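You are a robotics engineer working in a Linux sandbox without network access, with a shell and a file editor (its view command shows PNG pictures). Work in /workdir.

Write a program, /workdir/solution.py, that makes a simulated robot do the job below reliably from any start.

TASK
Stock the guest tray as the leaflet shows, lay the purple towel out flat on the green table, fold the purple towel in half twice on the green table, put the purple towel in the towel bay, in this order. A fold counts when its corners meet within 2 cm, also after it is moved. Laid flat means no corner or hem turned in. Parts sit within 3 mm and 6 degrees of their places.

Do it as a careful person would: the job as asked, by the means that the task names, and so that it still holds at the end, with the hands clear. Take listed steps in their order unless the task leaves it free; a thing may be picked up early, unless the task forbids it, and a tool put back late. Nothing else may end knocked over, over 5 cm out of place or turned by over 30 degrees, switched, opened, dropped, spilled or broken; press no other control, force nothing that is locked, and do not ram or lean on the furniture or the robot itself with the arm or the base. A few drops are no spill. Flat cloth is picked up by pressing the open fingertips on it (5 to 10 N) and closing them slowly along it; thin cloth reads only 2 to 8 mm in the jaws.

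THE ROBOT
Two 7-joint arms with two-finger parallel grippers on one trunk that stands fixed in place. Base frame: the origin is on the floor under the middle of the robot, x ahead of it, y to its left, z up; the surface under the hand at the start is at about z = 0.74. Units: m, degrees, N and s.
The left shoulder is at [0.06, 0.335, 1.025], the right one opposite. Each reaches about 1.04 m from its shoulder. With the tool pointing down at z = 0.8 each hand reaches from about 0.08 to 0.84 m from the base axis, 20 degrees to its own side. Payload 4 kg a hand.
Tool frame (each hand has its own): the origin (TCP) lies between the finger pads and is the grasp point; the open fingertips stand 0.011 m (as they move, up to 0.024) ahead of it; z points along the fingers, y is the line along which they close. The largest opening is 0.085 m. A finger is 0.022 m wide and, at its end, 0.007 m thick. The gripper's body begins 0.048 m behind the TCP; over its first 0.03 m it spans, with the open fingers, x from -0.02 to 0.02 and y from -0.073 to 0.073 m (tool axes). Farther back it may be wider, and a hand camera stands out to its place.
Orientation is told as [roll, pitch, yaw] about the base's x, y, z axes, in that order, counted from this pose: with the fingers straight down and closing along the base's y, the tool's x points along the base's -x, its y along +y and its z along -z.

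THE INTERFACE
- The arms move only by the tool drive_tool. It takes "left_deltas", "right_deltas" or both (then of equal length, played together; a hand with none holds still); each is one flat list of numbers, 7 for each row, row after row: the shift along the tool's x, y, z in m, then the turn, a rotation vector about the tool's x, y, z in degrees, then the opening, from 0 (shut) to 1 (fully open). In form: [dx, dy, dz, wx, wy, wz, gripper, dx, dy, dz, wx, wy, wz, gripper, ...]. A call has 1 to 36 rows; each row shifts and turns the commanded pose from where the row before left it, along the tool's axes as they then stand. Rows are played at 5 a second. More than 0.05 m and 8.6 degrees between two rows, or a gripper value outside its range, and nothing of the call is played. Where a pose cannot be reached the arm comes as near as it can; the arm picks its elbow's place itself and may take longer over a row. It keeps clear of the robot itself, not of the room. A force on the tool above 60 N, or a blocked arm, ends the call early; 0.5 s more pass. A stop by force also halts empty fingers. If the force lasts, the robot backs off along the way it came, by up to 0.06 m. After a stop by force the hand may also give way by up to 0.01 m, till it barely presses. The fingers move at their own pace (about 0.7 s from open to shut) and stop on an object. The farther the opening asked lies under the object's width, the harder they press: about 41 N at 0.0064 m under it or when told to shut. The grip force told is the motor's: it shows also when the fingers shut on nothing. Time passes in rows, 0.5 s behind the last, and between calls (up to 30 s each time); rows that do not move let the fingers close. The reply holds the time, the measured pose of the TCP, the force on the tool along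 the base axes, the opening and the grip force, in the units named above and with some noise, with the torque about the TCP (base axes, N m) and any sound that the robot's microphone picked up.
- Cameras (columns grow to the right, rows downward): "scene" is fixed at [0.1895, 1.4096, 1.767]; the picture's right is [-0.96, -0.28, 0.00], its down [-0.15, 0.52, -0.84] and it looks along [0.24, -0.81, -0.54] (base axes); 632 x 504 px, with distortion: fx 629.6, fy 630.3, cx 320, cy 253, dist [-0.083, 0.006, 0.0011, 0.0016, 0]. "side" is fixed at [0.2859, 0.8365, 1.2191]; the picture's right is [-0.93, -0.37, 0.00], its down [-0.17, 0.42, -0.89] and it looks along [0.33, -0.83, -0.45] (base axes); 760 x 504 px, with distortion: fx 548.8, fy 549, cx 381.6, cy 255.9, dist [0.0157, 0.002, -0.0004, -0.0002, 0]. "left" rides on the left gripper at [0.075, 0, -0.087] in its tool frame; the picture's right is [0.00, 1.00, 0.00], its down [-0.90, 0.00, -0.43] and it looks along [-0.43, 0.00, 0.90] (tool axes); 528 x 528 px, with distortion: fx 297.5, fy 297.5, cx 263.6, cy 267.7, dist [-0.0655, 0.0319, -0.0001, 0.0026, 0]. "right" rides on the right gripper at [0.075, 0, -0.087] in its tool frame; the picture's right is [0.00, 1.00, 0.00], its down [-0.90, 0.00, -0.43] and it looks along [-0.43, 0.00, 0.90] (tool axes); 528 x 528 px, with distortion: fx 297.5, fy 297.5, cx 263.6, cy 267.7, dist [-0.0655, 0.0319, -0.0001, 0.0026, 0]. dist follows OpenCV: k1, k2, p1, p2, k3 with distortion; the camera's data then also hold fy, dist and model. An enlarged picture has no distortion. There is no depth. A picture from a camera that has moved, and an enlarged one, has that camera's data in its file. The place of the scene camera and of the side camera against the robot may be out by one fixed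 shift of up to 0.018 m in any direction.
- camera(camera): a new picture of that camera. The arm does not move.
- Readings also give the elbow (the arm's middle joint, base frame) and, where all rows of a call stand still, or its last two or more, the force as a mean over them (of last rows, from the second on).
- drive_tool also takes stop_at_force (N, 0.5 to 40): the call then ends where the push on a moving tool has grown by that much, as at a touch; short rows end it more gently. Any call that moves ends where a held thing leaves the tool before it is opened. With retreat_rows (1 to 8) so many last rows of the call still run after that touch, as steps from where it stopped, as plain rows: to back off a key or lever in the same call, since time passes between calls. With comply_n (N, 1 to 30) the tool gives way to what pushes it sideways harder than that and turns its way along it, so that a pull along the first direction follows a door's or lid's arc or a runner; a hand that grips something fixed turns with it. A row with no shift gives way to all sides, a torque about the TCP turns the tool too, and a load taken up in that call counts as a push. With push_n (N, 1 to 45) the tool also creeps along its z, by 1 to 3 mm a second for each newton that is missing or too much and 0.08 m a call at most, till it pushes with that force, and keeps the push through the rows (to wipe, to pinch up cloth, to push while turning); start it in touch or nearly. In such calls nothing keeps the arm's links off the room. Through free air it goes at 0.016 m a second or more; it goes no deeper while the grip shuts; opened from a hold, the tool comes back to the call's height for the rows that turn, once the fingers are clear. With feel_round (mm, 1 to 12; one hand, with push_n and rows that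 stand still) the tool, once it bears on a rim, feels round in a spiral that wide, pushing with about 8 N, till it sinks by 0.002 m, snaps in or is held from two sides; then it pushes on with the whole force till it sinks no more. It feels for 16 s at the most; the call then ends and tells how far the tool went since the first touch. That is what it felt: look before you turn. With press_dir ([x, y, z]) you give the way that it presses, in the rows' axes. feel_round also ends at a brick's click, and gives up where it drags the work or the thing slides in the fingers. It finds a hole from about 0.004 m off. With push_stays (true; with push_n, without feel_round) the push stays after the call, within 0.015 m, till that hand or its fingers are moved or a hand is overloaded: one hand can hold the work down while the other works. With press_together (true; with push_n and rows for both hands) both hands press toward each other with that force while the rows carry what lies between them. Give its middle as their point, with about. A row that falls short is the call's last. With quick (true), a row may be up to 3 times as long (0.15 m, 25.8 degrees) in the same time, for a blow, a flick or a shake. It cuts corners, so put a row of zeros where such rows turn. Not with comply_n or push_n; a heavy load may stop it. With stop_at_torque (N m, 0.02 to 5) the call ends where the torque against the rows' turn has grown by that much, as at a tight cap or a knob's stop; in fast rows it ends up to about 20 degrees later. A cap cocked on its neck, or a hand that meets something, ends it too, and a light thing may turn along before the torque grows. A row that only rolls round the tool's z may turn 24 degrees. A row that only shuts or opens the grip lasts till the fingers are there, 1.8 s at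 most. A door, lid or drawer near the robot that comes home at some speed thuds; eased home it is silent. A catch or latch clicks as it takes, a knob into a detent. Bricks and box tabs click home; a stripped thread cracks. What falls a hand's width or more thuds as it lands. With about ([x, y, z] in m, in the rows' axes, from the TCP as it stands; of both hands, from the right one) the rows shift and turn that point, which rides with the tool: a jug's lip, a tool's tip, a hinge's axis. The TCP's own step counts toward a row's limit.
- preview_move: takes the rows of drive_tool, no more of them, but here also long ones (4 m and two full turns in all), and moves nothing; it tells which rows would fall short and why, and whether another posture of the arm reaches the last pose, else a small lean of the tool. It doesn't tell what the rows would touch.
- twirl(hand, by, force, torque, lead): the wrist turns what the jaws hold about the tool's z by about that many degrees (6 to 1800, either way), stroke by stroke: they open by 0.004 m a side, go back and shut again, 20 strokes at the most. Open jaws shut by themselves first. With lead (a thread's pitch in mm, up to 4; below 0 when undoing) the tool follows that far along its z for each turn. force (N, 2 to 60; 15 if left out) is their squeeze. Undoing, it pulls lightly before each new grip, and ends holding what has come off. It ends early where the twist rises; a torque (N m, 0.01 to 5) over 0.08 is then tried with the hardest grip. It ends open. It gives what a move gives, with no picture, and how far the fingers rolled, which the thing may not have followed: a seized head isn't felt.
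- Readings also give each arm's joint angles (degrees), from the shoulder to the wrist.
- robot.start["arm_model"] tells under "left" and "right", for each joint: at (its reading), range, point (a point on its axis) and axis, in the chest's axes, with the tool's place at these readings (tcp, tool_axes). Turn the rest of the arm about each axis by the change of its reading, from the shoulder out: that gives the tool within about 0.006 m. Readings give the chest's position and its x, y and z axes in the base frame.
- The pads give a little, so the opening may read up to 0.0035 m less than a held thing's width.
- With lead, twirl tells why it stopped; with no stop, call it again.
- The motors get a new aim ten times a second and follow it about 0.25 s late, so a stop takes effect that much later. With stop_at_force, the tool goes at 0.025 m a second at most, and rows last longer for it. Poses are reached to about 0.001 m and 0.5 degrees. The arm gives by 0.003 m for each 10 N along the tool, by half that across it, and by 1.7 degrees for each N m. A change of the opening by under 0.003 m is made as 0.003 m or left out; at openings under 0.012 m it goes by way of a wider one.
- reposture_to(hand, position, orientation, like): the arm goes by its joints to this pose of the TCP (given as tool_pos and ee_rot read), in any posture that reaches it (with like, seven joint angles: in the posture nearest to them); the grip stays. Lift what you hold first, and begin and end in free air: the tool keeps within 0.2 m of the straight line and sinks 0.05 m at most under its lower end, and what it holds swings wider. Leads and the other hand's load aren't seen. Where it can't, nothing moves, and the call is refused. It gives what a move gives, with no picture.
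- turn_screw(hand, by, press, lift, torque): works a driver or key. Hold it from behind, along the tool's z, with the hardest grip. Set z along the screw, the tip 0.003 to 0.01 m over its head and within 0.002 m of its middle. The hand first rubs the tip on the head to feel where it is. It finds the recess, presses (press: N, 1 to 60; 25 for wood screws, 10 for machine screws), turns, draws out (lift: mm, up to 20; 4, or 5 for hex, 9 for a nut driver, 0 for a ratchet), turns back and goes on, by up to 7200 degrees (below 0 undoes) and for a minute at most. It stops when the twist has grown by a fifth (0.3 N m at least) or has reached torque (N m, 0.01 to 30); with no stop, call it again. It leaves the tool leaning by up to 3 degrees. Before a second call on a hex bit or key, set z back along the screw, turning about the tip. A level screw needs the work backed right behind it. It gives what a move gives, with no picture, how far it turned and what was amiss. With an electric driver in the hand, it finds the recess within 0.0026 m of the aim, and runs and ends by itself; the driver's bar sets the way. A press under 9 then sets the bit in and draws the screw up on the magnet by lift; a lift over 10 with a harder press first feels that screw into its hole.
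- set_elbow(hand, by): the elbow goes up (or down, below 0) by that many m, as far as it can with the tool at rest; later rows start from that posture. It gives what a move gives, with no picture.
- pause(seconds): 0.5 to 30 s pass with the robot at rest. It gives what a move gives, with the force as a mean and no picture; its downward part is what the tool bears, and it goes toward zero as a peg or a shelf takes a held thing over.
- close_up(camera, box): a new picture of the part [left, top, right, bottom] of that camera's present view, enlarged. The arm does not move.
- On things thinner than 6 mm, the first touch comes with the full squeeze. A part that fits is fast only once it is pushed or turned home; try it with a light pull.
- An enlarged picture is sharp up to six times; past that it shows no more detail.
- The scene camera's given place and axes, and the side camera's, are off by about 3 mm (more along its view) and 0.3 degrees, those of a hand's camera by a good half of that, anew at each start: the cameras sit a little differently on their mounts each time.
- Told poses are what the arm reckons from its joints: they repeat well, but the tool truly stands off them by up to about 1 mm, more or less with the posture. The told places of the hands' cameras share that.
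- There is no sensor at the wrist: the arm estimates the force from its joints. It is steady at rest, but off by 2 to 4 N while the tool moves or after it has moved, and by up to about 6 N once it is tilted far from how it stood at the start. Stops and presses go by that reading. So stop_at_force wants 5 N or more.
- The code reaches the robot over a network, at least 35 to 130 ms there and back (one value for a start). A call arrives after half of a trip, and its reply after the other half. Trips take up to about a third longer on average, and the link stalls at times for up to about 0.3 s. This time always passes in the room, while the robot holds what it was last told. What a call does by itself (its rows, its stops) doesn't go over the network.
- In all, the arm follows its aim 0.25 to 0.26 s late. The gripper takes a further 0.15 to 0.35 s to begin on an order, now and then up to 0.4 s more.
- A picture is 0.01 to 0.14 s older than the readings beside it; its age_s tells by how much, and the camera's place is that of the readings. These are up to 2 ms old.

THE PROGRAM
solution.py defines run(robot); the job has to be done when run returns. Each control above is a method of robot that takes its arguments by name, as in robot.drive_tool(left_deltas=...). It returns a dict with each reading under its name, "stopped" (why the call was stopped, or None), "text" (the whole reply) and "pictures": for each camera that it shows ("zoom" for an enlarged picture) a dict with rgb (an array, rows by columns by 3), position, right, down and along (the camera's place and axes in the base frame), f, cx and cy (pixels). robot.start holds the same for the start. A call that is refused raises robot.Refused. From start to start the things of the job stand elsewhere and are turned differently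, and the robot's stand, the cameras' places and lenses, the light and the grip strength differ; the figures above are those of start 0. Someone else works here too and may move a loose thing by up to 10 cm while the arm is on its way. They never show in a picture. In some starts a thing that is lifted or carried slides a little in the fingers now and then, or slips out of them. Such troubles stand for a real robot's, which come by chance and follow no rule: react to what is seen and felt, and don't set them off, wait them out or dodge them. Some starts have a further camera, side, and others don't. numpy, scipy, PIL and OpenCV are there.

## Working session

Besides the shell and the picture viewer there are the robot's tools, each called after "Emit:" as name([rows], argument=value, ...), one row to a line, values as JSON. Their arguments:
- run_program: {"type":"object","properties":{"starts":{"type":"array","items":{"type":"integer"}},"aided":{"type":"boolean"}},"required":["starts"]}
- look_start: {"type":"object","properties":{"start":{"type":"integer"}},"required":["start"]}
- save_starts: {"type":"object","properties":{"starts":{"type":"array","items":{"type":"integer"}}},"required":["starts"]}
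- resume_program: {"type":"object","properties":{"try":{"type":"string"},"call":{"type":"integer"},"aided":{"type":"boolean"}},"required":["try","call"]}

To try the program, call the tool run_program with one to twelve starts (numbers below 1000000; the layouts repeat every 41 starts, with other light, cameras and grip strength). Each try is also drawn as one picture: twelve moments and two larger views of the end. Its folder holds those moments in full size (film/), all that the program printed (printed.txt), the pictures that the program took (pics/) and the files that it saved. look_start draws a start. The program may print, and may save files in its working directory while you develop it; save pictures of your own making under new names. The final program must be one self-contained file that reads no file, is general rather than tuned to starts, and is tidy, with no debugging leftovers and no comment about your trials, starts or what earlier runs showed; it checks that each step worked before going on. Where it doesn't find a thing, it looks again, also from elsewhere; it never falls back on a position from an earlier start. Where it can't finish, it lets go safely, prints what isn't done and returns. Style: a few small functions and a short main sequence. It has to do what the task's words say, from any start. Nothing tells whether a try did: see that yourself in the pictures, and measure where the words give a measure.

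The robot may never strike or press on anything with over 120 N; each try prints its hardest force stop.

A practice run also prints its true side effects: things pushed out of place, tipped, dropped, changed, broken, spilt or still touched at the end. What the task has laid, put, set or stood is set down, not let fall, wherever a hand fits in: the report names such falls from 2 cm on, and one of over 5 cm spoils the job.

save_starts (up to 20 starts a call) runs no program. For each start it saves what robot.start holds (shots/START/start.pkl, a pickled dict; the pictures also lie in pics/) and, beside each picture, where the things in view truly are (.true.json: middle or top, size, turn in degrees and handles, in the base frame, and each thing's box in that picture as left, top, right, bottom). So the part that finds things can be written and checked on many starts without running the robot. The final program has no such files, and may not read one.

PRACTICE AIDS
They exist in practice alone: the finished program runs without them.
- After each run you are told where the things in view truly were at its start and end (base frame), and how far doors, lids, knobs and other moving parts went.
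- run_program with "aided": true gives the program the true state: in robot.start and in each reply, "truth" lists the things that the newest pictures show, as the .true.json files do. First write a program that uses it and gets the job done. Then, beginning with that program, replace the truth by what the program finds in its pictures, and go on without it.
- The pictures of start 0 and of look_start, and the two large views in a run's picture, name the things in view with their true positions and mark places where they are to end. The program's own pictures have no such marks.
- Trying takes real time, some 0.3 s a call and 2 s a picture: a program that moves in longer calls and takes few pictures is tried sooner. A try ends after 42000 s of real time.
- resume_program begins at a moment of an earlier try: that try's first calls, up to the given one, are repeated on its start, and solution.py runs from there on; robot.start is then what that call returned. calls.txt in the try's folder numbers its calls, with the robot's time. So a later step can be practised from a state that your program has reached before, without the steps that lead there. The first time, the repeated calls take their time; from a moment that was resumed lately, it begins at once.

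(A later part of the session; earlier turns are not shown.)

```bash
cd /workdir && cmp solution.py final_105.py && echo same && wc solution.py && grep -nE 'note\(|VAR|DEV|open\(|truth' solution.py | head; awk 'length>130' solution.py | wc -l; ls; ls src
```

```text
same
  2099  12936 103623 solution.py
0
build.sh
dev
final_044.py
final_056.py
final_072.py
final_099.py
final_102.py
final_103.py
final_105.py
pics
runs
shots
solution.py
src
src_034
src_035
src_036
src_037
src_040
src_041
src_042
src_044
src_050
src_052
src_056
src_062
src_067
src_071
src_072
src_081
src_084
src_086_tuck
src_099
src_102
src_103
src_105
start0
view
a_geometry.py
b_motion.py
c_shapes.py
d_vision.py
e_scene.py
f_planning.py
g_parts.py
h_towel.py
y_dev.py
y_trial.py
y_var.py
z_main.py
```

```bash
cd /workdir && cat src/h_towel.py
```

```text
# ---------------------------------------------------------------- the towel

SIDE, LAYER = 0.317, 0.006
BITE = 0.05  # how far the jaws are open when they come down on an edge
OUTSIDE = 0.004  # how far outside an edge the outer finger comes down
FLAP = 0.045  # how far a pinched edge unrolls when it is let go
CORNER_HOLD = 0.013  # how far from a corner a hem is taken, so that the corner itself is in the jaws
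SKEWS = (0.017, -0.002)  # how far the left and the right corner are led to the right in the first fold
EXTRA_LEANS = sorted((max(along, -2 * along) + 3 * abs(across), along, across)
                     for along in range(-30, 41, 5) for across in range(-18, 19, 6))
# The last stations of the fingertips that lay the folded towel down: ahead, aside, height, and the hand's lean.
# Leaning back over the towel lifts the lowest corners, so that they fall with the others; the pull aside smooths it.
STRAIGHT = [(-0.03, 0, 0.045, 10), (0, 0, 0.025, 10)]
SMOOTHING = [(-0.055, 0.018, 0.045, 10), (-0.005, 0.018, 0.025, -25), (0, -0.005, 0.025, -25)]
ALL_LAYERS = 0.0113  # the least that the jaws read when they have a sure hold on four layers
PACKET_HOLDS = ((0.064, 0.024), (0.064, 0), (0.072, 0))  # the bite, and how far from the middle toward the hems
MISMATCH = 0.022  # corners that look this far apart do not meet; the top layer's rounded edge makes them look farther
NIP = 0.009  # the opening that holds the top layer lightly
SWERVE = 3  # how far the folded towel turns to the right when it is drawn by a hold beside its middle
# Points all through the folded towel as it hangs from the jaws, so close that a toothbrush box does not fit between them.
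PACKET = Shape([np.mgrid[-100:101:10, -40:41:10, 12:133:20].reshape(3, -1).T / 1000], [], None, 180)


@dataclass
class Outline:
    """The towel from above. Its corners run far left, near left, near right, far right."""
    corners: np.ndarray
    area: float
    rim: np.ndarray

    @property
    def middle(self):
        return self.corners.mean(0)

    @property
    def lengths(self):
        return np.linalg.norm(self.corners - np.roll(self.corners, -1, axis=0), axis=1)

    def ends(self, side):
        return self.corners[side % 4], self.corners[(side + 1) % 4]

    def outward(self, side):
        first, last = self.ends(side)
        return np.cross(unit(last - first), Z)

    def edge(self, point, outward):
        """How far out the towel reaches on a finger's breadth, along the line through a point."""
        near = self.rim[abs((self.rim - point) @ np.cross(Z, outward)) < 0.011]
        return point + outward * ((near - point) @ outward).max()

    def shown_in(self, view, height):
        """Whether the towel still ends here, as far as the view tells."""
        inward = 0.012 * unit(self.middle - self.rim)
        inside, outside = self.rim + Z * height + inward, self.rim + Z * height - inward
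        purple = view.coloured(TOWEL_COLOUR)
        seen = view.sees(inside) & view.sees(outside)
        agree = (sample(purple, view.project(inside)) - sample(purple, view.project(outside)))[seen]
        note('shown', len(agree), round(float(agree.mean()), 2))  #dev
        return agree.sum() >= 0.6 * len(agree)

    def measures(self, depth, width, tolerance):
        """Whether it is a full rectangle of this size."""
        diagonals = np.linalg.norm(self.corners[:2] - self.corners[2:], axis=1)
        return (abs(self.lengths - (depth, width, depth, width)).max() < tolerance and np.ptp(diagonals) < 2 * tolerance
                and abs(self.area - depth * width) < tolerance * (depth + width))


LEFT, NEAR, RIGHT, FAR = range(4)


@dataclass
class Pinch:
    """One hand's hold on an edge of the towel: the outer finger comes down beside it, the inner one on it."""
    hand: Hand
    edge: np.ndarray
    outward: np.ndarray
    sense: int  # on which side the hand's camera is
    width: float
    layers: int = 1

    def tool(self, tips, outward=None, tilt=0):
        """The pose with the shut fingertips at this point."""
        outward = self.outward if outward is None else outward
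        return backed(tool_pose(tips, heading(outward) + 90 * self.sense, np.cross(Z, outward) * tilt), tip_ahead(0))

    @property
    def flap(self):
        """How much of the towel comes into the jaws."""
        return self.width - OUTSIDE

    def closing(self, width):
        """The pose at this opening with the inner finger on its spot and the outer one low over the table."""
        tilt = np.radians(5 * self.layers)
        tilt = min(tilt, 0.003 * self.layers / max(width, 0.001))
        inner = self.edge - self.outward * self.flap + Z * (0.0035 * self.layers)
        middle = inner + (self.outward * np.cos(tilt) - Z * np.sin(tilt)) * width / 2
        return backed(self.tool(middle, tilt=np.degrees(tilt)), tip_ahead(width) - tip_ahead(0))

    @property
    def start(self):
        return self.closing(self.width)


def sharpened(rough, neighbours, rim, reach):
    """Where the two edges meet that run from a rounded corner toward its neighbours, going by their first stretch."""
    corner = rough
    for _ in range(3):
        normals, offsets = [], []
        for neighbour in neighbours:
            along = unit(neighbour - corner)
            across = np.array([-along[1], along[0]])
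            ahead, aside = (rim - corner) @ along, (rim - corner) @ across
            near = (0.004 < ahead) & (ahead < reach) & (abs(aside) < 0.007)
            if near.sum() < 8 or np.ptp(ahead[near]) < 0.005:
                return rough
            slope, offset = np.polyfit(ahead[near], aside[near], 1)
            normals.append(across - slope * along)
            offsets.append(normals[-1] @ corner + offset)
        corner = np.linalg.lstsq(normals, offsets, rcond=None)[0]
    return corner if distance(corner, rough) < 0.008 else rough


def trace(scene, views, height):
    """The outline, in these views, of the towel with its edges at this height."""
    steps = np.arange(-0.3, 0.3, 0.001)
    points = GRID[scene.towel].mean(0) + steps[:, None, None] * X + steps[:, None] * Y + height * Z
    patch = largest(overhead(views, [view.coloured(TOWEL_COLOUR) for view in views], points) > 0.6)
    if patch.sum() < 5000:
        raise Trouble('the towel is not to be seen')
    patch = ndimage.binary_fill_holes(patch)
    rim = points[ndimage.binary_dilation(patch) & ~patch][:, :2]
    hull = cv2.approxPolyDP(cv2.convexHull(np.float32(rim)), 0.001, True)[:, 0]
    rough = np.array(max(itertools.combinations(hull, 4), key=lambda four: cv2.contourArea(np.array(four))), float)
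    rough = np.roll(rough, -rough.sum(1).argmax(), axis=0)
    corners = [sharpened(rough[i], rough[[i - 1, i - 3]], rim, 0.011 + height) for i in range(4)]
    return Outline(np.insert(corners, 2, TABLE, axis=1), patch.sum() * 1e-6, np.insert(rim, 2, TABLE, axis=1))


def look_at_towel(scene, layers):
    """Look down on the towel with both cameras."""
    for _ in range(2):
        if not scene.towel.any():
            raise Trouble('the towel is not to be seen')
        middle = GRID[scene.towel].mean(0)
        for hand in scene.arms.hands:
            over = tool_pose(flat(middle) + (0, 0.145 * hand.side, 1.06), 90 * hand.side)
            travel(scene, hand, within_reach(hand, over), JAWS)
        scene.arms.play()
        for hand in scene.arms.hands:
            hand.untwist()
        views = [scene.look(hand) for hand in scene.arms.hands]
        scene.map_table(views)
        if scene.towel.any() and distance(GRID[scene.towel].mean(0), middle) < 0.06:
            break
    outline = trace(scene, views, LAYER * layers)
    tnote('look', outline, views)  #dev
    return outline


def together(goals, stride=0.02):
    """Queue straight moves that the hands begin and end together."""
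    rows = max(len(hand.path(hand.aim, hand.yaw, goal, stride)[0]) for hand, goal in goals.items())
    for hand, goal in goals.items():
        hand.go(goal, rows=rows)


def hover(scene, pinches):
    for pinch in pinches:
        travel(scene, pinch.hand, backed(pinch.start, 0.06), pinch.width)
    scene.arms.play()
    for pinch in pinches:
        pinch.hand.arrive()


def draw_in(scene, pinches, rest=0, still_rows=3):
    """Bring the open fingertips down, and queue the rows that draw the outer finger in while the inner one holds still."""
    together({pinch.hand: moved(pinch.start, 0.002 * Z) for pinch in pinches})
    scene.arms.play()
    for pinch in pinches:
        widths = np.clip(pinch.width * np.arange(13, -1 - still_rows, -1) / 11, rest, pinch.width)
        offset = pinch.hand.aim @ inverse(pinch.start)
        for leading, width in zip(widths[1:], widths):
            pinch.hand.step(offset @ pinch.closing((leading + width) / 2), width)


def take(scene, pinches, outline=None):
    """Pinch up the towel, if it still has this outline."""
    hover(scene, pinches)
    if outline and not outline.shown_in(scene.look(pinches[-1].hand), LAYER * pinches[-1].layers):
        raise Trouble('the towel is no longer where it was')
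    draw_in(scene, pinches)
    scene.arms.play(push_n=7)
    tnote('pinched', [(p.hand.name, p.hand.reading('width'), 'G%.1f' % p.hand.reading('grip_force'), p.hand.reading('force'), np.round(p.hand.aim[:3, 3], 4), round((p.edge - place(p.hand.aim, 0.024 * Z)) @ p.outward, 4), p.hand.reading('joint angles')) for p in pinches])  #dev
    for pinch in pinches:
        if not min(0.0026 * pinch.layers, 0.008) < pinch.hand.reading('width') < 0.012 + 0.003 * pinch.layers:
            raise Trouble('the fingers missed the towel')


def let_go(scene, hands, *strokes):
    """Open the jaws in strokes, each a shift of the hands and an opening, and rise."""
    for hand in hands:
        for shift, width in strokes:
            start, opening = hand.aim, max(hand.opening, hand.reading('width'))
            for part in (1 / 4, 2 / 4, 3 / 4, 1, 1):
                hand.step(within_reach(hand, moved(start, shift * part)), opening + (width - opening) * part)
        for rise, stride in ((0.03, 0.01), (0.05, 0.025)):
            hand.go(within_reach(hand, moved(hand.aim, rise * Z)), stride=stride)
    scene.arms.play()
    tnote('let go')  #dev


def unroll(scene, hands, onward):
    """Let go of an edge that has been turned over: it is curled up in the jaws, and has to unroll onward."""
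    let_go(scene, hands, (-0.018 * onward, 0.043), (0.045 * onward + 0.004 * Z, 0.06))


def hem_pinches(scene, outline, side, insets, width):
    """Both hands' holds on the near or far hem, so far from its left and right end."""
    ends = sorted(outline.ends(side), key=lambda corner: -corner[1])
    along, outward = unit(ends[0] - ends[1]), outline.outward(side)
    facing = int(np.sign(outward[0]))
    return [Pinch(hand, outline.edge(end - along * inset * hand.side, outward), outward, hand.side * facing, width)
            for hand, end, inset in zip(scene.arms.hands, ends, insets)]


def flat_spot(scene):
    """The pose of the square of table where the spread towel has most room and both hands reach it."""
    free = scene.table
    for thing in (scene.tray, scene.board, scene.leaflet):
        free = free & ~thing.covers(GRID)
    room = np.minimum(ndimage.distance_transform_edt(free) * CELL, 0.035)
    room += 0.1 * np.minimum(ndimage.distance_transform_edt(~scene.tray.covers(GRID)) * CELL, 0.1)
    middles, best = GRID[::2, ::2].reshape(-1, 3), (-np.inf, None)
    square = np.array([turn(Z, yaw) @ (0.5, at, 0) for yaw in range(0, 360, 90) for at in np.arange(-0.5, 0.5, 0.1)]) * SIDE
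    for yaw in range(-20, 21, 5):
        worth = on_grid(room, middles[:, None] + square @ turn(Z, yaw).T).min(1) - 1e-4 * abs(yaw) - 0.02 * middles[:, 0]
        for hand in scene.arms.hands:
            far, near = (np.linalg.norm(flat(middles + turn(Z, yaw) @ (ahead, 0.13 * hand.side, 0) - hand.shoulder), axis=1)
                         for ahead in (0.14, -0.12))
            worth -= np.maximum(far - 0.7, 0) + np.maximum(0.29 - near, 0)
        best = max(best, (worth.max(), pose(middles[worth.argmax()], turn(Z, yaw))), key=by_score)
    note('flat spot', round(best[0], 4), show(best[1]))  #dev
    return best[1]


def draw_out(scene, outline, side, lift):
    """Take the near or far hem with both hands and draw the towel out over the table, if need be after lifting it clear."""
    spot, insets = flat_spot(scene), (0.018, 0.018) if lift else (0.06, 0.014)
    pinches = hem_pinches(scene, outline, side, insets, BITE if lift else 0.047)
    take(scene, pinches)
    span = min(distance(pinches[0].edge, pinches[1].edge) + 0.01, SIDE - sum(insets) - 0.004)
    outward, hanging = spot[:3, 0] * (1 if side == FAR else -1), SIDE - BITE

    def carry(onward, height, stride):
        middle = spot[:3, 3] + outward * (onward - SIDE / 2) + spot[:3, 1] * (insets[1] - insets[0]) / 2 + Z * height
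        lean = -90 * max(height - 0.03, 0) * np.sign(outward[0])
        tools = [pinch.tool(middle + spot[:3, 1] * pinch.hand.side * span / 2, outward, lean) for pinch in pinches]
        together({pinch.hand: within_reach(pinch.hand, tool) for pinch, tool in zip(pinches, tools)}, stride)

    together({pinch.hand: moved(pinch.hand.aim, 0.02 * Z) for pinch in pinches}, 0.01)
    if lift:
        carry(SIDE / 2 + (outline.middle - spot[:3, 3]) @ outward, hanging + 0.03, 0.025)
        carry(-0.015, hanging + 0.03, 0.025)
        carry(-0.015, hanging + 0.01, 0.025)
        carry(hanging - 0.025, 0.03, 0.02)
    carry(hanging, 0.03, 0.012)
    carry(hanging, 0.015, 0.012)
    scene.arms.play()
    tnote('laid')  #dev
    let_go(scene, scene.arms.hands, (0 * Z, 0.05))


def lay_flat(scene):
    """Draw the towel out till it lies flat, and tell its outline. A pleat left at one hem falls out when the other is taken."""
    for attempt, side in enumerate((NEAR, NEAR, FAR, NEAR, FAR, None)):
        outline = look_at_towel(scene, 1)
        if outline.measures(SIDE, SIDE, 0.018):
            return outline
        if side:
            draw_out(scene, outline, side, lift=attempt > 0)
    raise Trouble('the towel does not lie flat')


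def turn_over(scene, pinches, targets, height):
    """Carry the pinched edge in an arc, till the fingertips stand over the targets at this height."""
    starts = [place(pinch.hand.aim, tip_ahead(0) * Z) for pinch in pinches]
    for angle in np.linspace(0, np.pi, 17)[1:]:
        part, rise = (1 - np.cos(angle)) / 2, Z * (0.105 * np.sin(angle) + height)
        together({pinch.hand: pinch.tool(start + ((target - start) * part + rise) * angle / np.pi)
                  for pinch, start, target in zip(pinches, starts, targets)}, 0.04)
    scene.arms.play()
    tnote('turned')  #dev


def fold_toward(scene):
    """The first fold, once the towel lies flat: both hands lay the far hem on the near one.

    The upper layer goes a little to the right, since it gains on the lower one in the second fold.
    """
    outline = lay_flat(scene)
    scene.hem = outline.ends(NEAR)
    pinches = hem_pinches(scene, outline, FAR, (CORNER_HOLD, CORNER_HOLD), BITE)
    take(scene, pinches, outline)
    onward = outline.outward(NEAR)
    right = np.cross(Z, onward)
    targets = [corner - onward * FLAP + right * (CORNER_HOLD * hand.side + skew)
               for hand, corner, skew in zip(scene.arms.hands, outline.ends(NEAR), SKEWS)]
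    targets = [t + right * (a - b) for t, a, b in zip(targets, VAR.get('skews', SKEWS), SKEWS)]  #dev
    turn_over(scene, pinches, targets, 0.022)
    unroll(scene, scene.arms.hands, onward)


def ease(obstacles, pinch, tools):
    """How well a hand gets to these poses: clear of everything, and well within its reach."""
    points = hand_points(round(1000 * pinch.width))
    gap = min(min(obstacles.gaps(place(tool, points))[1:], default=1) for tool in tools)
    _, spans, _, _, windings = zip(*map(pinch.hand.posture, tools))
    strain = 0.1 * max(max(spans) - 0.66, 0) + 1e-4 * max(np.abs(windings).max() - 120, 0)
    return min(gap, 0.02) - strain - sum(not pinch.hand.reaches(tool) for tool in tools)


def near_corners(outline, hem):
    """Where the near corners of the folded strip lie, going by its outline and by where the lower hem lay before."""
    if max(np.linalg.norm(outline.rim - corner, axis=1).min() for corner in hem) > 0.018:
        hem = outline.ends(NEAR)
    leftward = unit(hem[0] - hem[1])
    onward = np.cross(Z, leftward)
    for corner, outward in zip(hem, (leftward, -leftward)):
        overhang = (outline.edge(corner - 0.025 * outward, onward) - corner) @ onward
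        yield outline.edge(corner - 0.022 * onward, outward) + onward * (0.022 + min(overhang, overhang / 2))


def fold_across(scene):
    """The second fold: one hand lays the left end on the right one, so that the near corners meet."""
    outline = look_at_towel(scene, 2)
    if not outline.measures(SIDE / 2, SIDE, 0.04):
        raise Trouble('the towel is not folded in half')
    left, right = near_corners(outline, scene.hem)
    outward = unit(left - right)
    onward = np.cross(Z, outward)
    edge = outline.edge(left - onward * 0.067, outward)
    target = edge - outward * ((2 * edge - left - right) @ outward - FLAP + 0.006) - onward * 0.004
    options = [Pinch(hand, edge, outward, sense, BITE, 2) for hand in scene.arms.hands for sense in (1, -1)]
    obstacles = Obstacles(scene)
    pinch = max(options, key=lambda option: ease(obstacles, option, [option.start, option.tool(target + 0.03 * Z)]))
    note('AIM', mm([left, right, edge, target]), pinch.hand.name, pinch.sense)  #dev
    park(scene, pinch.hand.other)
    take(scene, [pinch], outline)
    turn_over(scene, [pinch], [target], 0.034)
    unroll(scene, [pinch.hand], -outward)


def top_layer(towel, shade):
    """The part of the folded towel that its top layer covers, up to the dark line at its edge. Rows run toward the open end."""
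    bright = towel & (shade > 0.9 * ndimage.maximum_filter(shade * ndimage.binary_erosion(towel), 7))
    inner, outer = (largest(bright, np.exp(sign * np.indices(towel.shape)[0] / 15)) for sign in (-1, 1))
    grey = cv2.cvtColor(np.uint8(np.clip(150 * shade / shade[towel].mean(), 0, 255)), cv2.COLOR_GRAY2BGR)
    return cv2.watershed(grey, np.int32(np.where(inner, 1, 2 * (outer | ~towel)))) == 1


def layer_corners(scene, hand, corner, axes):
    """Look straight down on the folded towel's corners. Tells where the top one is, and the lower one that stands out most."""
    tool = tool_pose(corner + 0.15 * Z, heading(corner - hand.shoulder) + 90 * hand.side)
    travel(scene, hand, within_reach(hand, moved(tool, flat(corner - place(tool, CAMERA_MOUNT)))), JAWS).arrive()
    view, steps = scene.look(hand), np.arange(-0.08, 0.025, 0.001)
    points = corner + steps[:, None, None] * axes[0] + steps[:, None] * axes[1]
    towel = largest(sample(view.coloured(TOWEL_COLOUR), view.project(points)) > 0.5)
    top = top_layer(towel, ndimage.gaussian_filter(sample(view.rgb, view.project(points))[..., 1], 0.7))
    upper, *lower = (points[mask][(points[mask] @ weights @ [1, 1]).argmax()]
                     for mask, weights in ((top, axes.T), (towel, axes.T * (2, 1)), (towel, axes.T * (1, 2))))
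    cnote(view, corner, axes, upper, lower)  #dev
    return upper, max(lower, key=lambda point: distance(point, upper))


def tug(scene, pinch, pull):
    """Nip the top layer lightly, draw it along, and let it go in the air, where its edge can spring flat."""
    hover(scene, [pinch])
    draw_in(scene, [pinch], NIP, still_rows=0)
    pinch.hand.shift(0.012 * Z, stride=0.006).shift(pull + 0.004 * Z, stride=0.008)
    for part in (1 / 3, 2 / 3, 1):
        pinch.hand.shift(0.008 * pinch.outward - 0.0015 * Z, NIP + (0.056 - NIP) * part)
    pinch.hand.shift(0 * Z).shift(0.06 * Z, stride=0.015).play()


def even_corners(scene, outline, open_end):
    """Tug at the top layer of the stowed towel for as long as its corner falls far short of a lower one."""
    hand, axes, floor = scene.arms.right, np.array([open_end, np.cross(open_end, Z)]), scene.bay[2, 3]
    corner = flat(max(outline.corners, key=lambda corner: corner @ axes.sum(0))) + Z * (floor + 0.014)
    upper, lower = layer_corners(scene, hand, corner, axes)
    for _ in range(4):
        if distance(upper, lower) < MISMATCH:
            return
        outward, along = sorted(axes, key=lambda axis: (upper - lower) @ axis)
        edge, obstacles = flat(upper - 0.02 * along) + Z * (floor + 0.02), Obstacles(scene)
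        pull = (lower - upper) * (1 - 0.003 / distance(upper, lower))
        options = [Pinch(hand, edge, outward, sense, 0.046, 0) for sense in (1, -1)]
        room, pinch = max(((ease(obstacles, option, [option.start, moved(option.start, pull + 0.016 * Z)]), option)
                           for option in options), key=by_score)
        note('TUG', mm(pull @ axes.T), round(room, 4), mm(obstacles.gaps(place(pinch.start, hand_points(46)))), mm(place(inverse(scene.bay), upper)))  #dev
        if room <= 0:
            break
        tug(scene, pinch, pull)
        upper, lower = layer_corners(scene, hand, corner, axes)
    if distance(upper, lower) >= MISMATCH:
        print(f'Not done: the corners of the folded towel lie about {1000 * distance(upper, lower):.0f} mm apart')


def laying(pinch, outline, tips, outward, ending):
    """The poses that lay the hanging towel down till the fingertips are over a point, and what their leans cost."""
    hanging = (pinch.edge - outline.edge(pinch.edge, -pinch.outward)) @ pinch.outward - pinch.flap
    ahead, aside, *_ = ending[0]
    stations = [(ahead + 0.03 - hanging, aside, hanging + clearance, 10) for clearance in (0.05, 0.02)] + ending
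    sideways, yaw, way, cost = np.cross(Z, outward), heading(outward) + 90 * pinch.sense, [], 0
    for ahead, aside, height, lean in stations:
        at = tips + outward * ahead + sideways * aside + Z * height
        for awkwardness, along, across in EXTRA_LEANS:
            tool = backed(tool_pose(at, yaw, (lean + along) * sideways + across * outward), tip_ahead(0))
            if pinch.hand.reaches(tool):
                break
        way.append(tool)
        cost += (5 if lean < 0 else 1) * awkwardness
    return way, cost


def plan_stowing(scene, outline, bite, aside):
    """The best hold on the folded towel's open end, the way it then points in the bay, and the poses that lay it there."""
    hand, obstacles = scene.arms.right, Obstacles(scene)
    outward = unit(np.mean(outline.ends(RIGHT), axis=0) - np.mean(outline.ends(LEFT), axis=0))
    edge = outline.edge(outline.middle + aside * outline.outward(NEAR), outward)
    options = []
    for sense, quarter in itertools.product((1, -1), range(4)):
        pinch = Pinch(hand, edge, outward, sense, bite, 4)
        tips = (edge - outward * (pinch.flap - 0.002) - outline.middle) @ turn(Z, heading(outward))
        laid = scene.bay @ pose(rotation=turn(Z, 90 * quarter + SWERVE))
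        way, leaning = laying(pinch, outline, place(laid, tips), laid[:3, 0], SMOOTHING)
        turning = abs(hand.unwound(way[0]) - hand.unwound(pinch.start))
        options.append((ease(obstacles, pinch, [pinch.start, *way]) - 2e-5 * turning - 5e-5 * leaning, pinch, laid[:3, 0], way))
    note('stow options', [round(float(o[0]), 4) for o in options], [np.int32(yaw_and_lean(t)[1] @ pose(rotation=turn(Z, heading(max(options, key=by_score)[2])))[:3, :2]).tolist() for t in max(options, key=by_score)[3]])  #dev
    return max(options, key=by_score)[1:]


def seen_in_bay(scene):
    """Look down on the bay and find the tray again. Tells the towel's outline, if it lies within the bay's walls."""
    hand, middle = scene.arms.right, scene.bay[:3, 3]
    travel(scene, hand, within_reach(hand, tool_pose(middle + 0.28 * Z, heading(middle - hand.shoulder))), JAWS).arrive()
    view = scene.look(hand)
    sight_tray(scene, view, BAY)
    if sample(view.coloured(TOWEL_COLOUR), view.project(place(scene.bay, loop(150, 150, 40, 15)))).mean() < 0.3:
        return None
    scene.map_table([view])
    outline = trace(scene, [view], 0.03)
    tnote('stowed', outline, [view])  #dev
    note('in bay', mm(place(inverse(scene.bay), outline.rim).min(0)), mm(place(inverse(scene.bay), outline.rim).max(0)))  #dev
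    if abs(place(inverse(scene.bay), outline.rim)).max() > 0.11:
        raise Trouble('the towel lies over the wall of the bay')
    return outline


def let_packet_go(scene, pinch, outward):
    """Open the jaws with the inner finger at rest, so that the layers unroll without being drawn along."""
    let_go(scene, [pinch.hand], (outward * (pinch.width - pinch.hand.reading('width')) / 2 + 0.005 * Z, pinch.flap))


def lift_packet(scene, hand):
    """Pick the folded towel up, by another hold if the lowest layer is barely held. Tells how to lay it down."""
    for hold in PACKET_HOLDS:
        hold = VAR.get('hold', hold)  #dev
        outline = look_at_towel(scene, 4)
        if not outline.measures(SIDE / 2, SIDE / 2, 0.035):
            raise Trouble('the towel is not folded in half twice')
        pinch, onward, way = plan_stowing(scene, outline, *hold)
        *rising, lowest = laying(pinch, outline, pinch.edge - pinch.outward * pinch.flap, pinch.outward, STRAIGHT)[0]
        park(scene, hand.other)
        take(scene, [pinch], outline)
        hand.go(lowest, stride=0.018)
        if hand.reading('width') > ALL_LAYERS or hold == PACKET_HOLDS[-1]:
            break
        let_packet_go(scene, pinch, pinch.outward)
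    for tool in rising[::-1]:
        hand.go(tool, stride=0.018)
    hand.play()
    tnote('lifted')  #dev
    hand.load, hand.held, scene.towel = Thing('towel', PACKET), np.eye(4), np.zeros_like(scene.towel)
    return pinch, onward, way


def stow(scene):
    """Take the folded towel by its open end, which keeps the layers together, and lay it into the bay spine first."""
    hand = scene.arms.right
    if VAR.get('plan'): trial(scene)  #dev
    park(scene, hand.other)
    if seen_in_bay(scene):
        return
    pinch, onward, way = lift_packet(scene, hand)
    travel(scene, hand, way[0]).play()
    tnote('over')  #dev
    for tool in way[1:]:
        hand.go(tool, stride=0.015)
    hand.play()
    tnote('in', (hand.reading('width'), hand.reading('grip_force'), hand.reading('force')))  #dev
    hand.load = None
    let_packet_go(scene, pinch, onward)
    note('bay', show(scene.bay), 'outward', np.round(onward, 2))  #dev
    if not (outline := seen_in_bay(scene)):
        raise Trouble('the towel has not reached the bay')
    even_corners(scene, outline, onward)
```

```bash
cd /workdir && cat src/y_trial.py; cat dev/e69.py dev/rp.py dev/mkvar.py; cat build.sh
```

```text
def true_corners():  #dev
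    return mm([t for t in DEV.get('truth') or [] if t['name'] == 'purple towel' and 'own_corners' in t][0]['own_corners'])  #dev
def trial(scene):  #dev
    plan = VAR.pop('plan')  #dev
    for name in plan:  #dev
        V = dict(VAR, **VAR['kinds'][name])  #dev
        outline = look_at_towel(scene, 4); before = true_corners()  #dev
        if not outline.measures(SIDE / 2, SIDE / 2, 0.07): return  #dev
        right = unit(np.mean(outline.ends(RIGHT), axis=0) - np.mean(outline.ends(LEFT), axis=0))  #dev
        outward = unit(np.mean(outline.ends(NEAR), axis=0) - np.mean(outline.ends(FAR), axis=0))  #dev
        edge = outline.edge(outline.middle + V['offset'] * right, outward); obstacles = Obstacles(scene)  #dev
        pinch = max([Pinch(hand, edge, outward, sense, V['bite'], 4) for sense in (1, -1) for hand in [scene.arms.left]], key=lambda p: ease(obstacles, p, [p.start, p.closing(0)]))  #dev
        hand = pinch.hand; park(scene, hand.other)  #dev
        take(scene, [pinch]); pinched = true_corners(); width = hand.reading('width')  #dev
        if V.get('film'): DEV['film'] = True; tnote('p%s' % name); DEV['film'] = ()  #dev
        tips = pinch.edge - pinch.outward * pinch.flap  #dev
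        for tool in laying(pinch, outline, tips, outward, STRAIGHT)[0][::-1]: hand.go(tool, stride=0.018)  #dev
        hand.shift(0.04 * Z); hand.play()  #dev
        goal = tips - outward * 0.003  #dev
        way = laying(pinch, outline, goal, outward, V['ending'])[0]  #dev
        hand.go(way[0]).play()  #dev
        for i, tool in enumerate(way[1:]):  #dev
            hand.go(tool, stride=0.015)  #dev
            if V.get('film') and i in (0, 1, 3): hand.play(); DEV['film'] = True; tnote('s%d%s' % (i, name)); DEV['film'] = ()  #dev
        hand.play(); laid = true_corners()  #dev
        let_packet_go(scene, pinch, outward)  #dev
        note('REP', repr((name, np.round(right[:2], 3).tolist(), before, pinched, laid, true_corners(), round(width, 4))), '#', mm(goal), mm(tips))  #dev
    look_at_towel(scene, 4)  #dev
    if VAR.get('stop'): raise Trouble('trial over')  #dev
from mkvar import *
M=[(-0.055,-0.018,0.045,10),(-0.005,-0.018,0.025,-25),(0,0.005,0.025,-25)]
L=[(-0.045,0,0.045,10),(0,0,0.025,-25)]
S=[(-0.045,0,0.045,10),(0,0,0.025,5)]
kinds=dict(m=dict(ending=M),l=dict(ending=L),s=dict(ending=S),c=dict(ending=L,offset=0.005),o=dict(ending=L,offset=0.04,bite=0.06))
P={0:'lsmc',5:'mlos',2:'socl',21:'olsm',14:'clmo',38:'lmso',32:'sclm'}
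mk(dict(TOWEL,attempts=1),dict(offset=0.024,bite=0.064,kinds=kinds,stop=True),{s:dict(plan=list(p),film=s in(0,5)) for s,p in P.items()})
# repeats of the stow on the table: change of A,B,D relative to C (near, open end)
from tx import *
import collections
K=collections.defaultdict(list); verbose='-v' in sys.argv
for run in [a for a in sys.argv[1:] if a[0]!='-']:
  for d in sorted(glob.glob(f'/workdir/runs/{run}_start*')):
    for i,l in enumerate(re.findall(r'REP (\(.*\))',open(d+'/log.txt').read())):
        name,o,b,p,la,a,w=eval(l); o=np.array(o); b,p,la,a=[np.array(x,float) for x in (b,p,la,a)]
        K[name].append((d.split('/')[-1].replace('_start','_')+'.%d'%i,rel(b,o),rel(a,o),a[:,2]-740,w,rel(p,o),rel(la,o)))
for name,v in sorted(K.items()):
    ch=np.array([x[2]-x[1] for x in v]); c=ch-ch.mean(1,keepdims=True); dev=c-c.mean(0)
    print('##',name,len(v),'mean',s(ch.mean(0)),'| sd of corners near',np.round(np.sqrt((dev**2).sum(0)/max(len(v)-1,1))[:,0],1),'out',np.round(np.sqrt((dev**2).sum(0)/max(len(v)-1,1))[:,1],1),'rms %.1f'%np.sqrt((c**2).mean()))
    if verbose:
        for x in v: print('  ',x[0].ljust(9),s(x[1]),'| change',s(x[2]-x[1]),'| z',np.int32(x[3]).tolist(),'w%2d'%(x[4]*1000),'[%2d>%2d]'%(worst(x[1])[1],worst(x[2])[1]))
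# mkvar.py 'DEV args' 'base dict' start:'dict args' ...  -> src/y_var.py, then builds
import sys,pickle,os
def mk(dev,base,per):
    keys={s:[round(float(v),4) for v in (lambda d:[*d['left_tool_pos'],*d['right_tool_pos']])(pickle.load(open(f'/workdir/shots/{s}/start.pkl','rb')))] for s in per}
    open('/workdir/src/y_var.py','w').write(f'''DEV.update({dev!r})  #dev
VAR = {base!r}  #dev
def choose(scene):  #dev
    per, keys = {per!r}, {keys!r}  #dev
    here = [*scene.arms.latest['left_tool_pos'], *scene.arms.latest['right_tool_pos']]  #dev
    if per: s = min(keys, key=lambda s: distance(keys[s], here)); VAR.update(per[s]); note('VAR', per[s])  #dev
''')
    os.system('/workdir/build.sh')
TOWEL=dict(only=('towel',), film=(), slips=0, flip=False, faults=0, goon=False, attempts=2)
BASE=dict(inset=0.06,more=0.007,back=0.001,height=0.02,tilt=0,offset=0.01,bite=0.078,shut=0,open=0.06,lead=0.002,skews=(0.018,-0.003))
#!/bin/bash
# dev build: all sources; "./build.sh final" strips the dev lines and files
cd /workdir
if [ "$1" = final ]; then cat $(ls src/*.py | grep -v '/y_') | grep -v '#dev$' > solution.py; else cat src/*.py > solution.py; fi
python3 -c "import solution" && wc -l solution.py
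```

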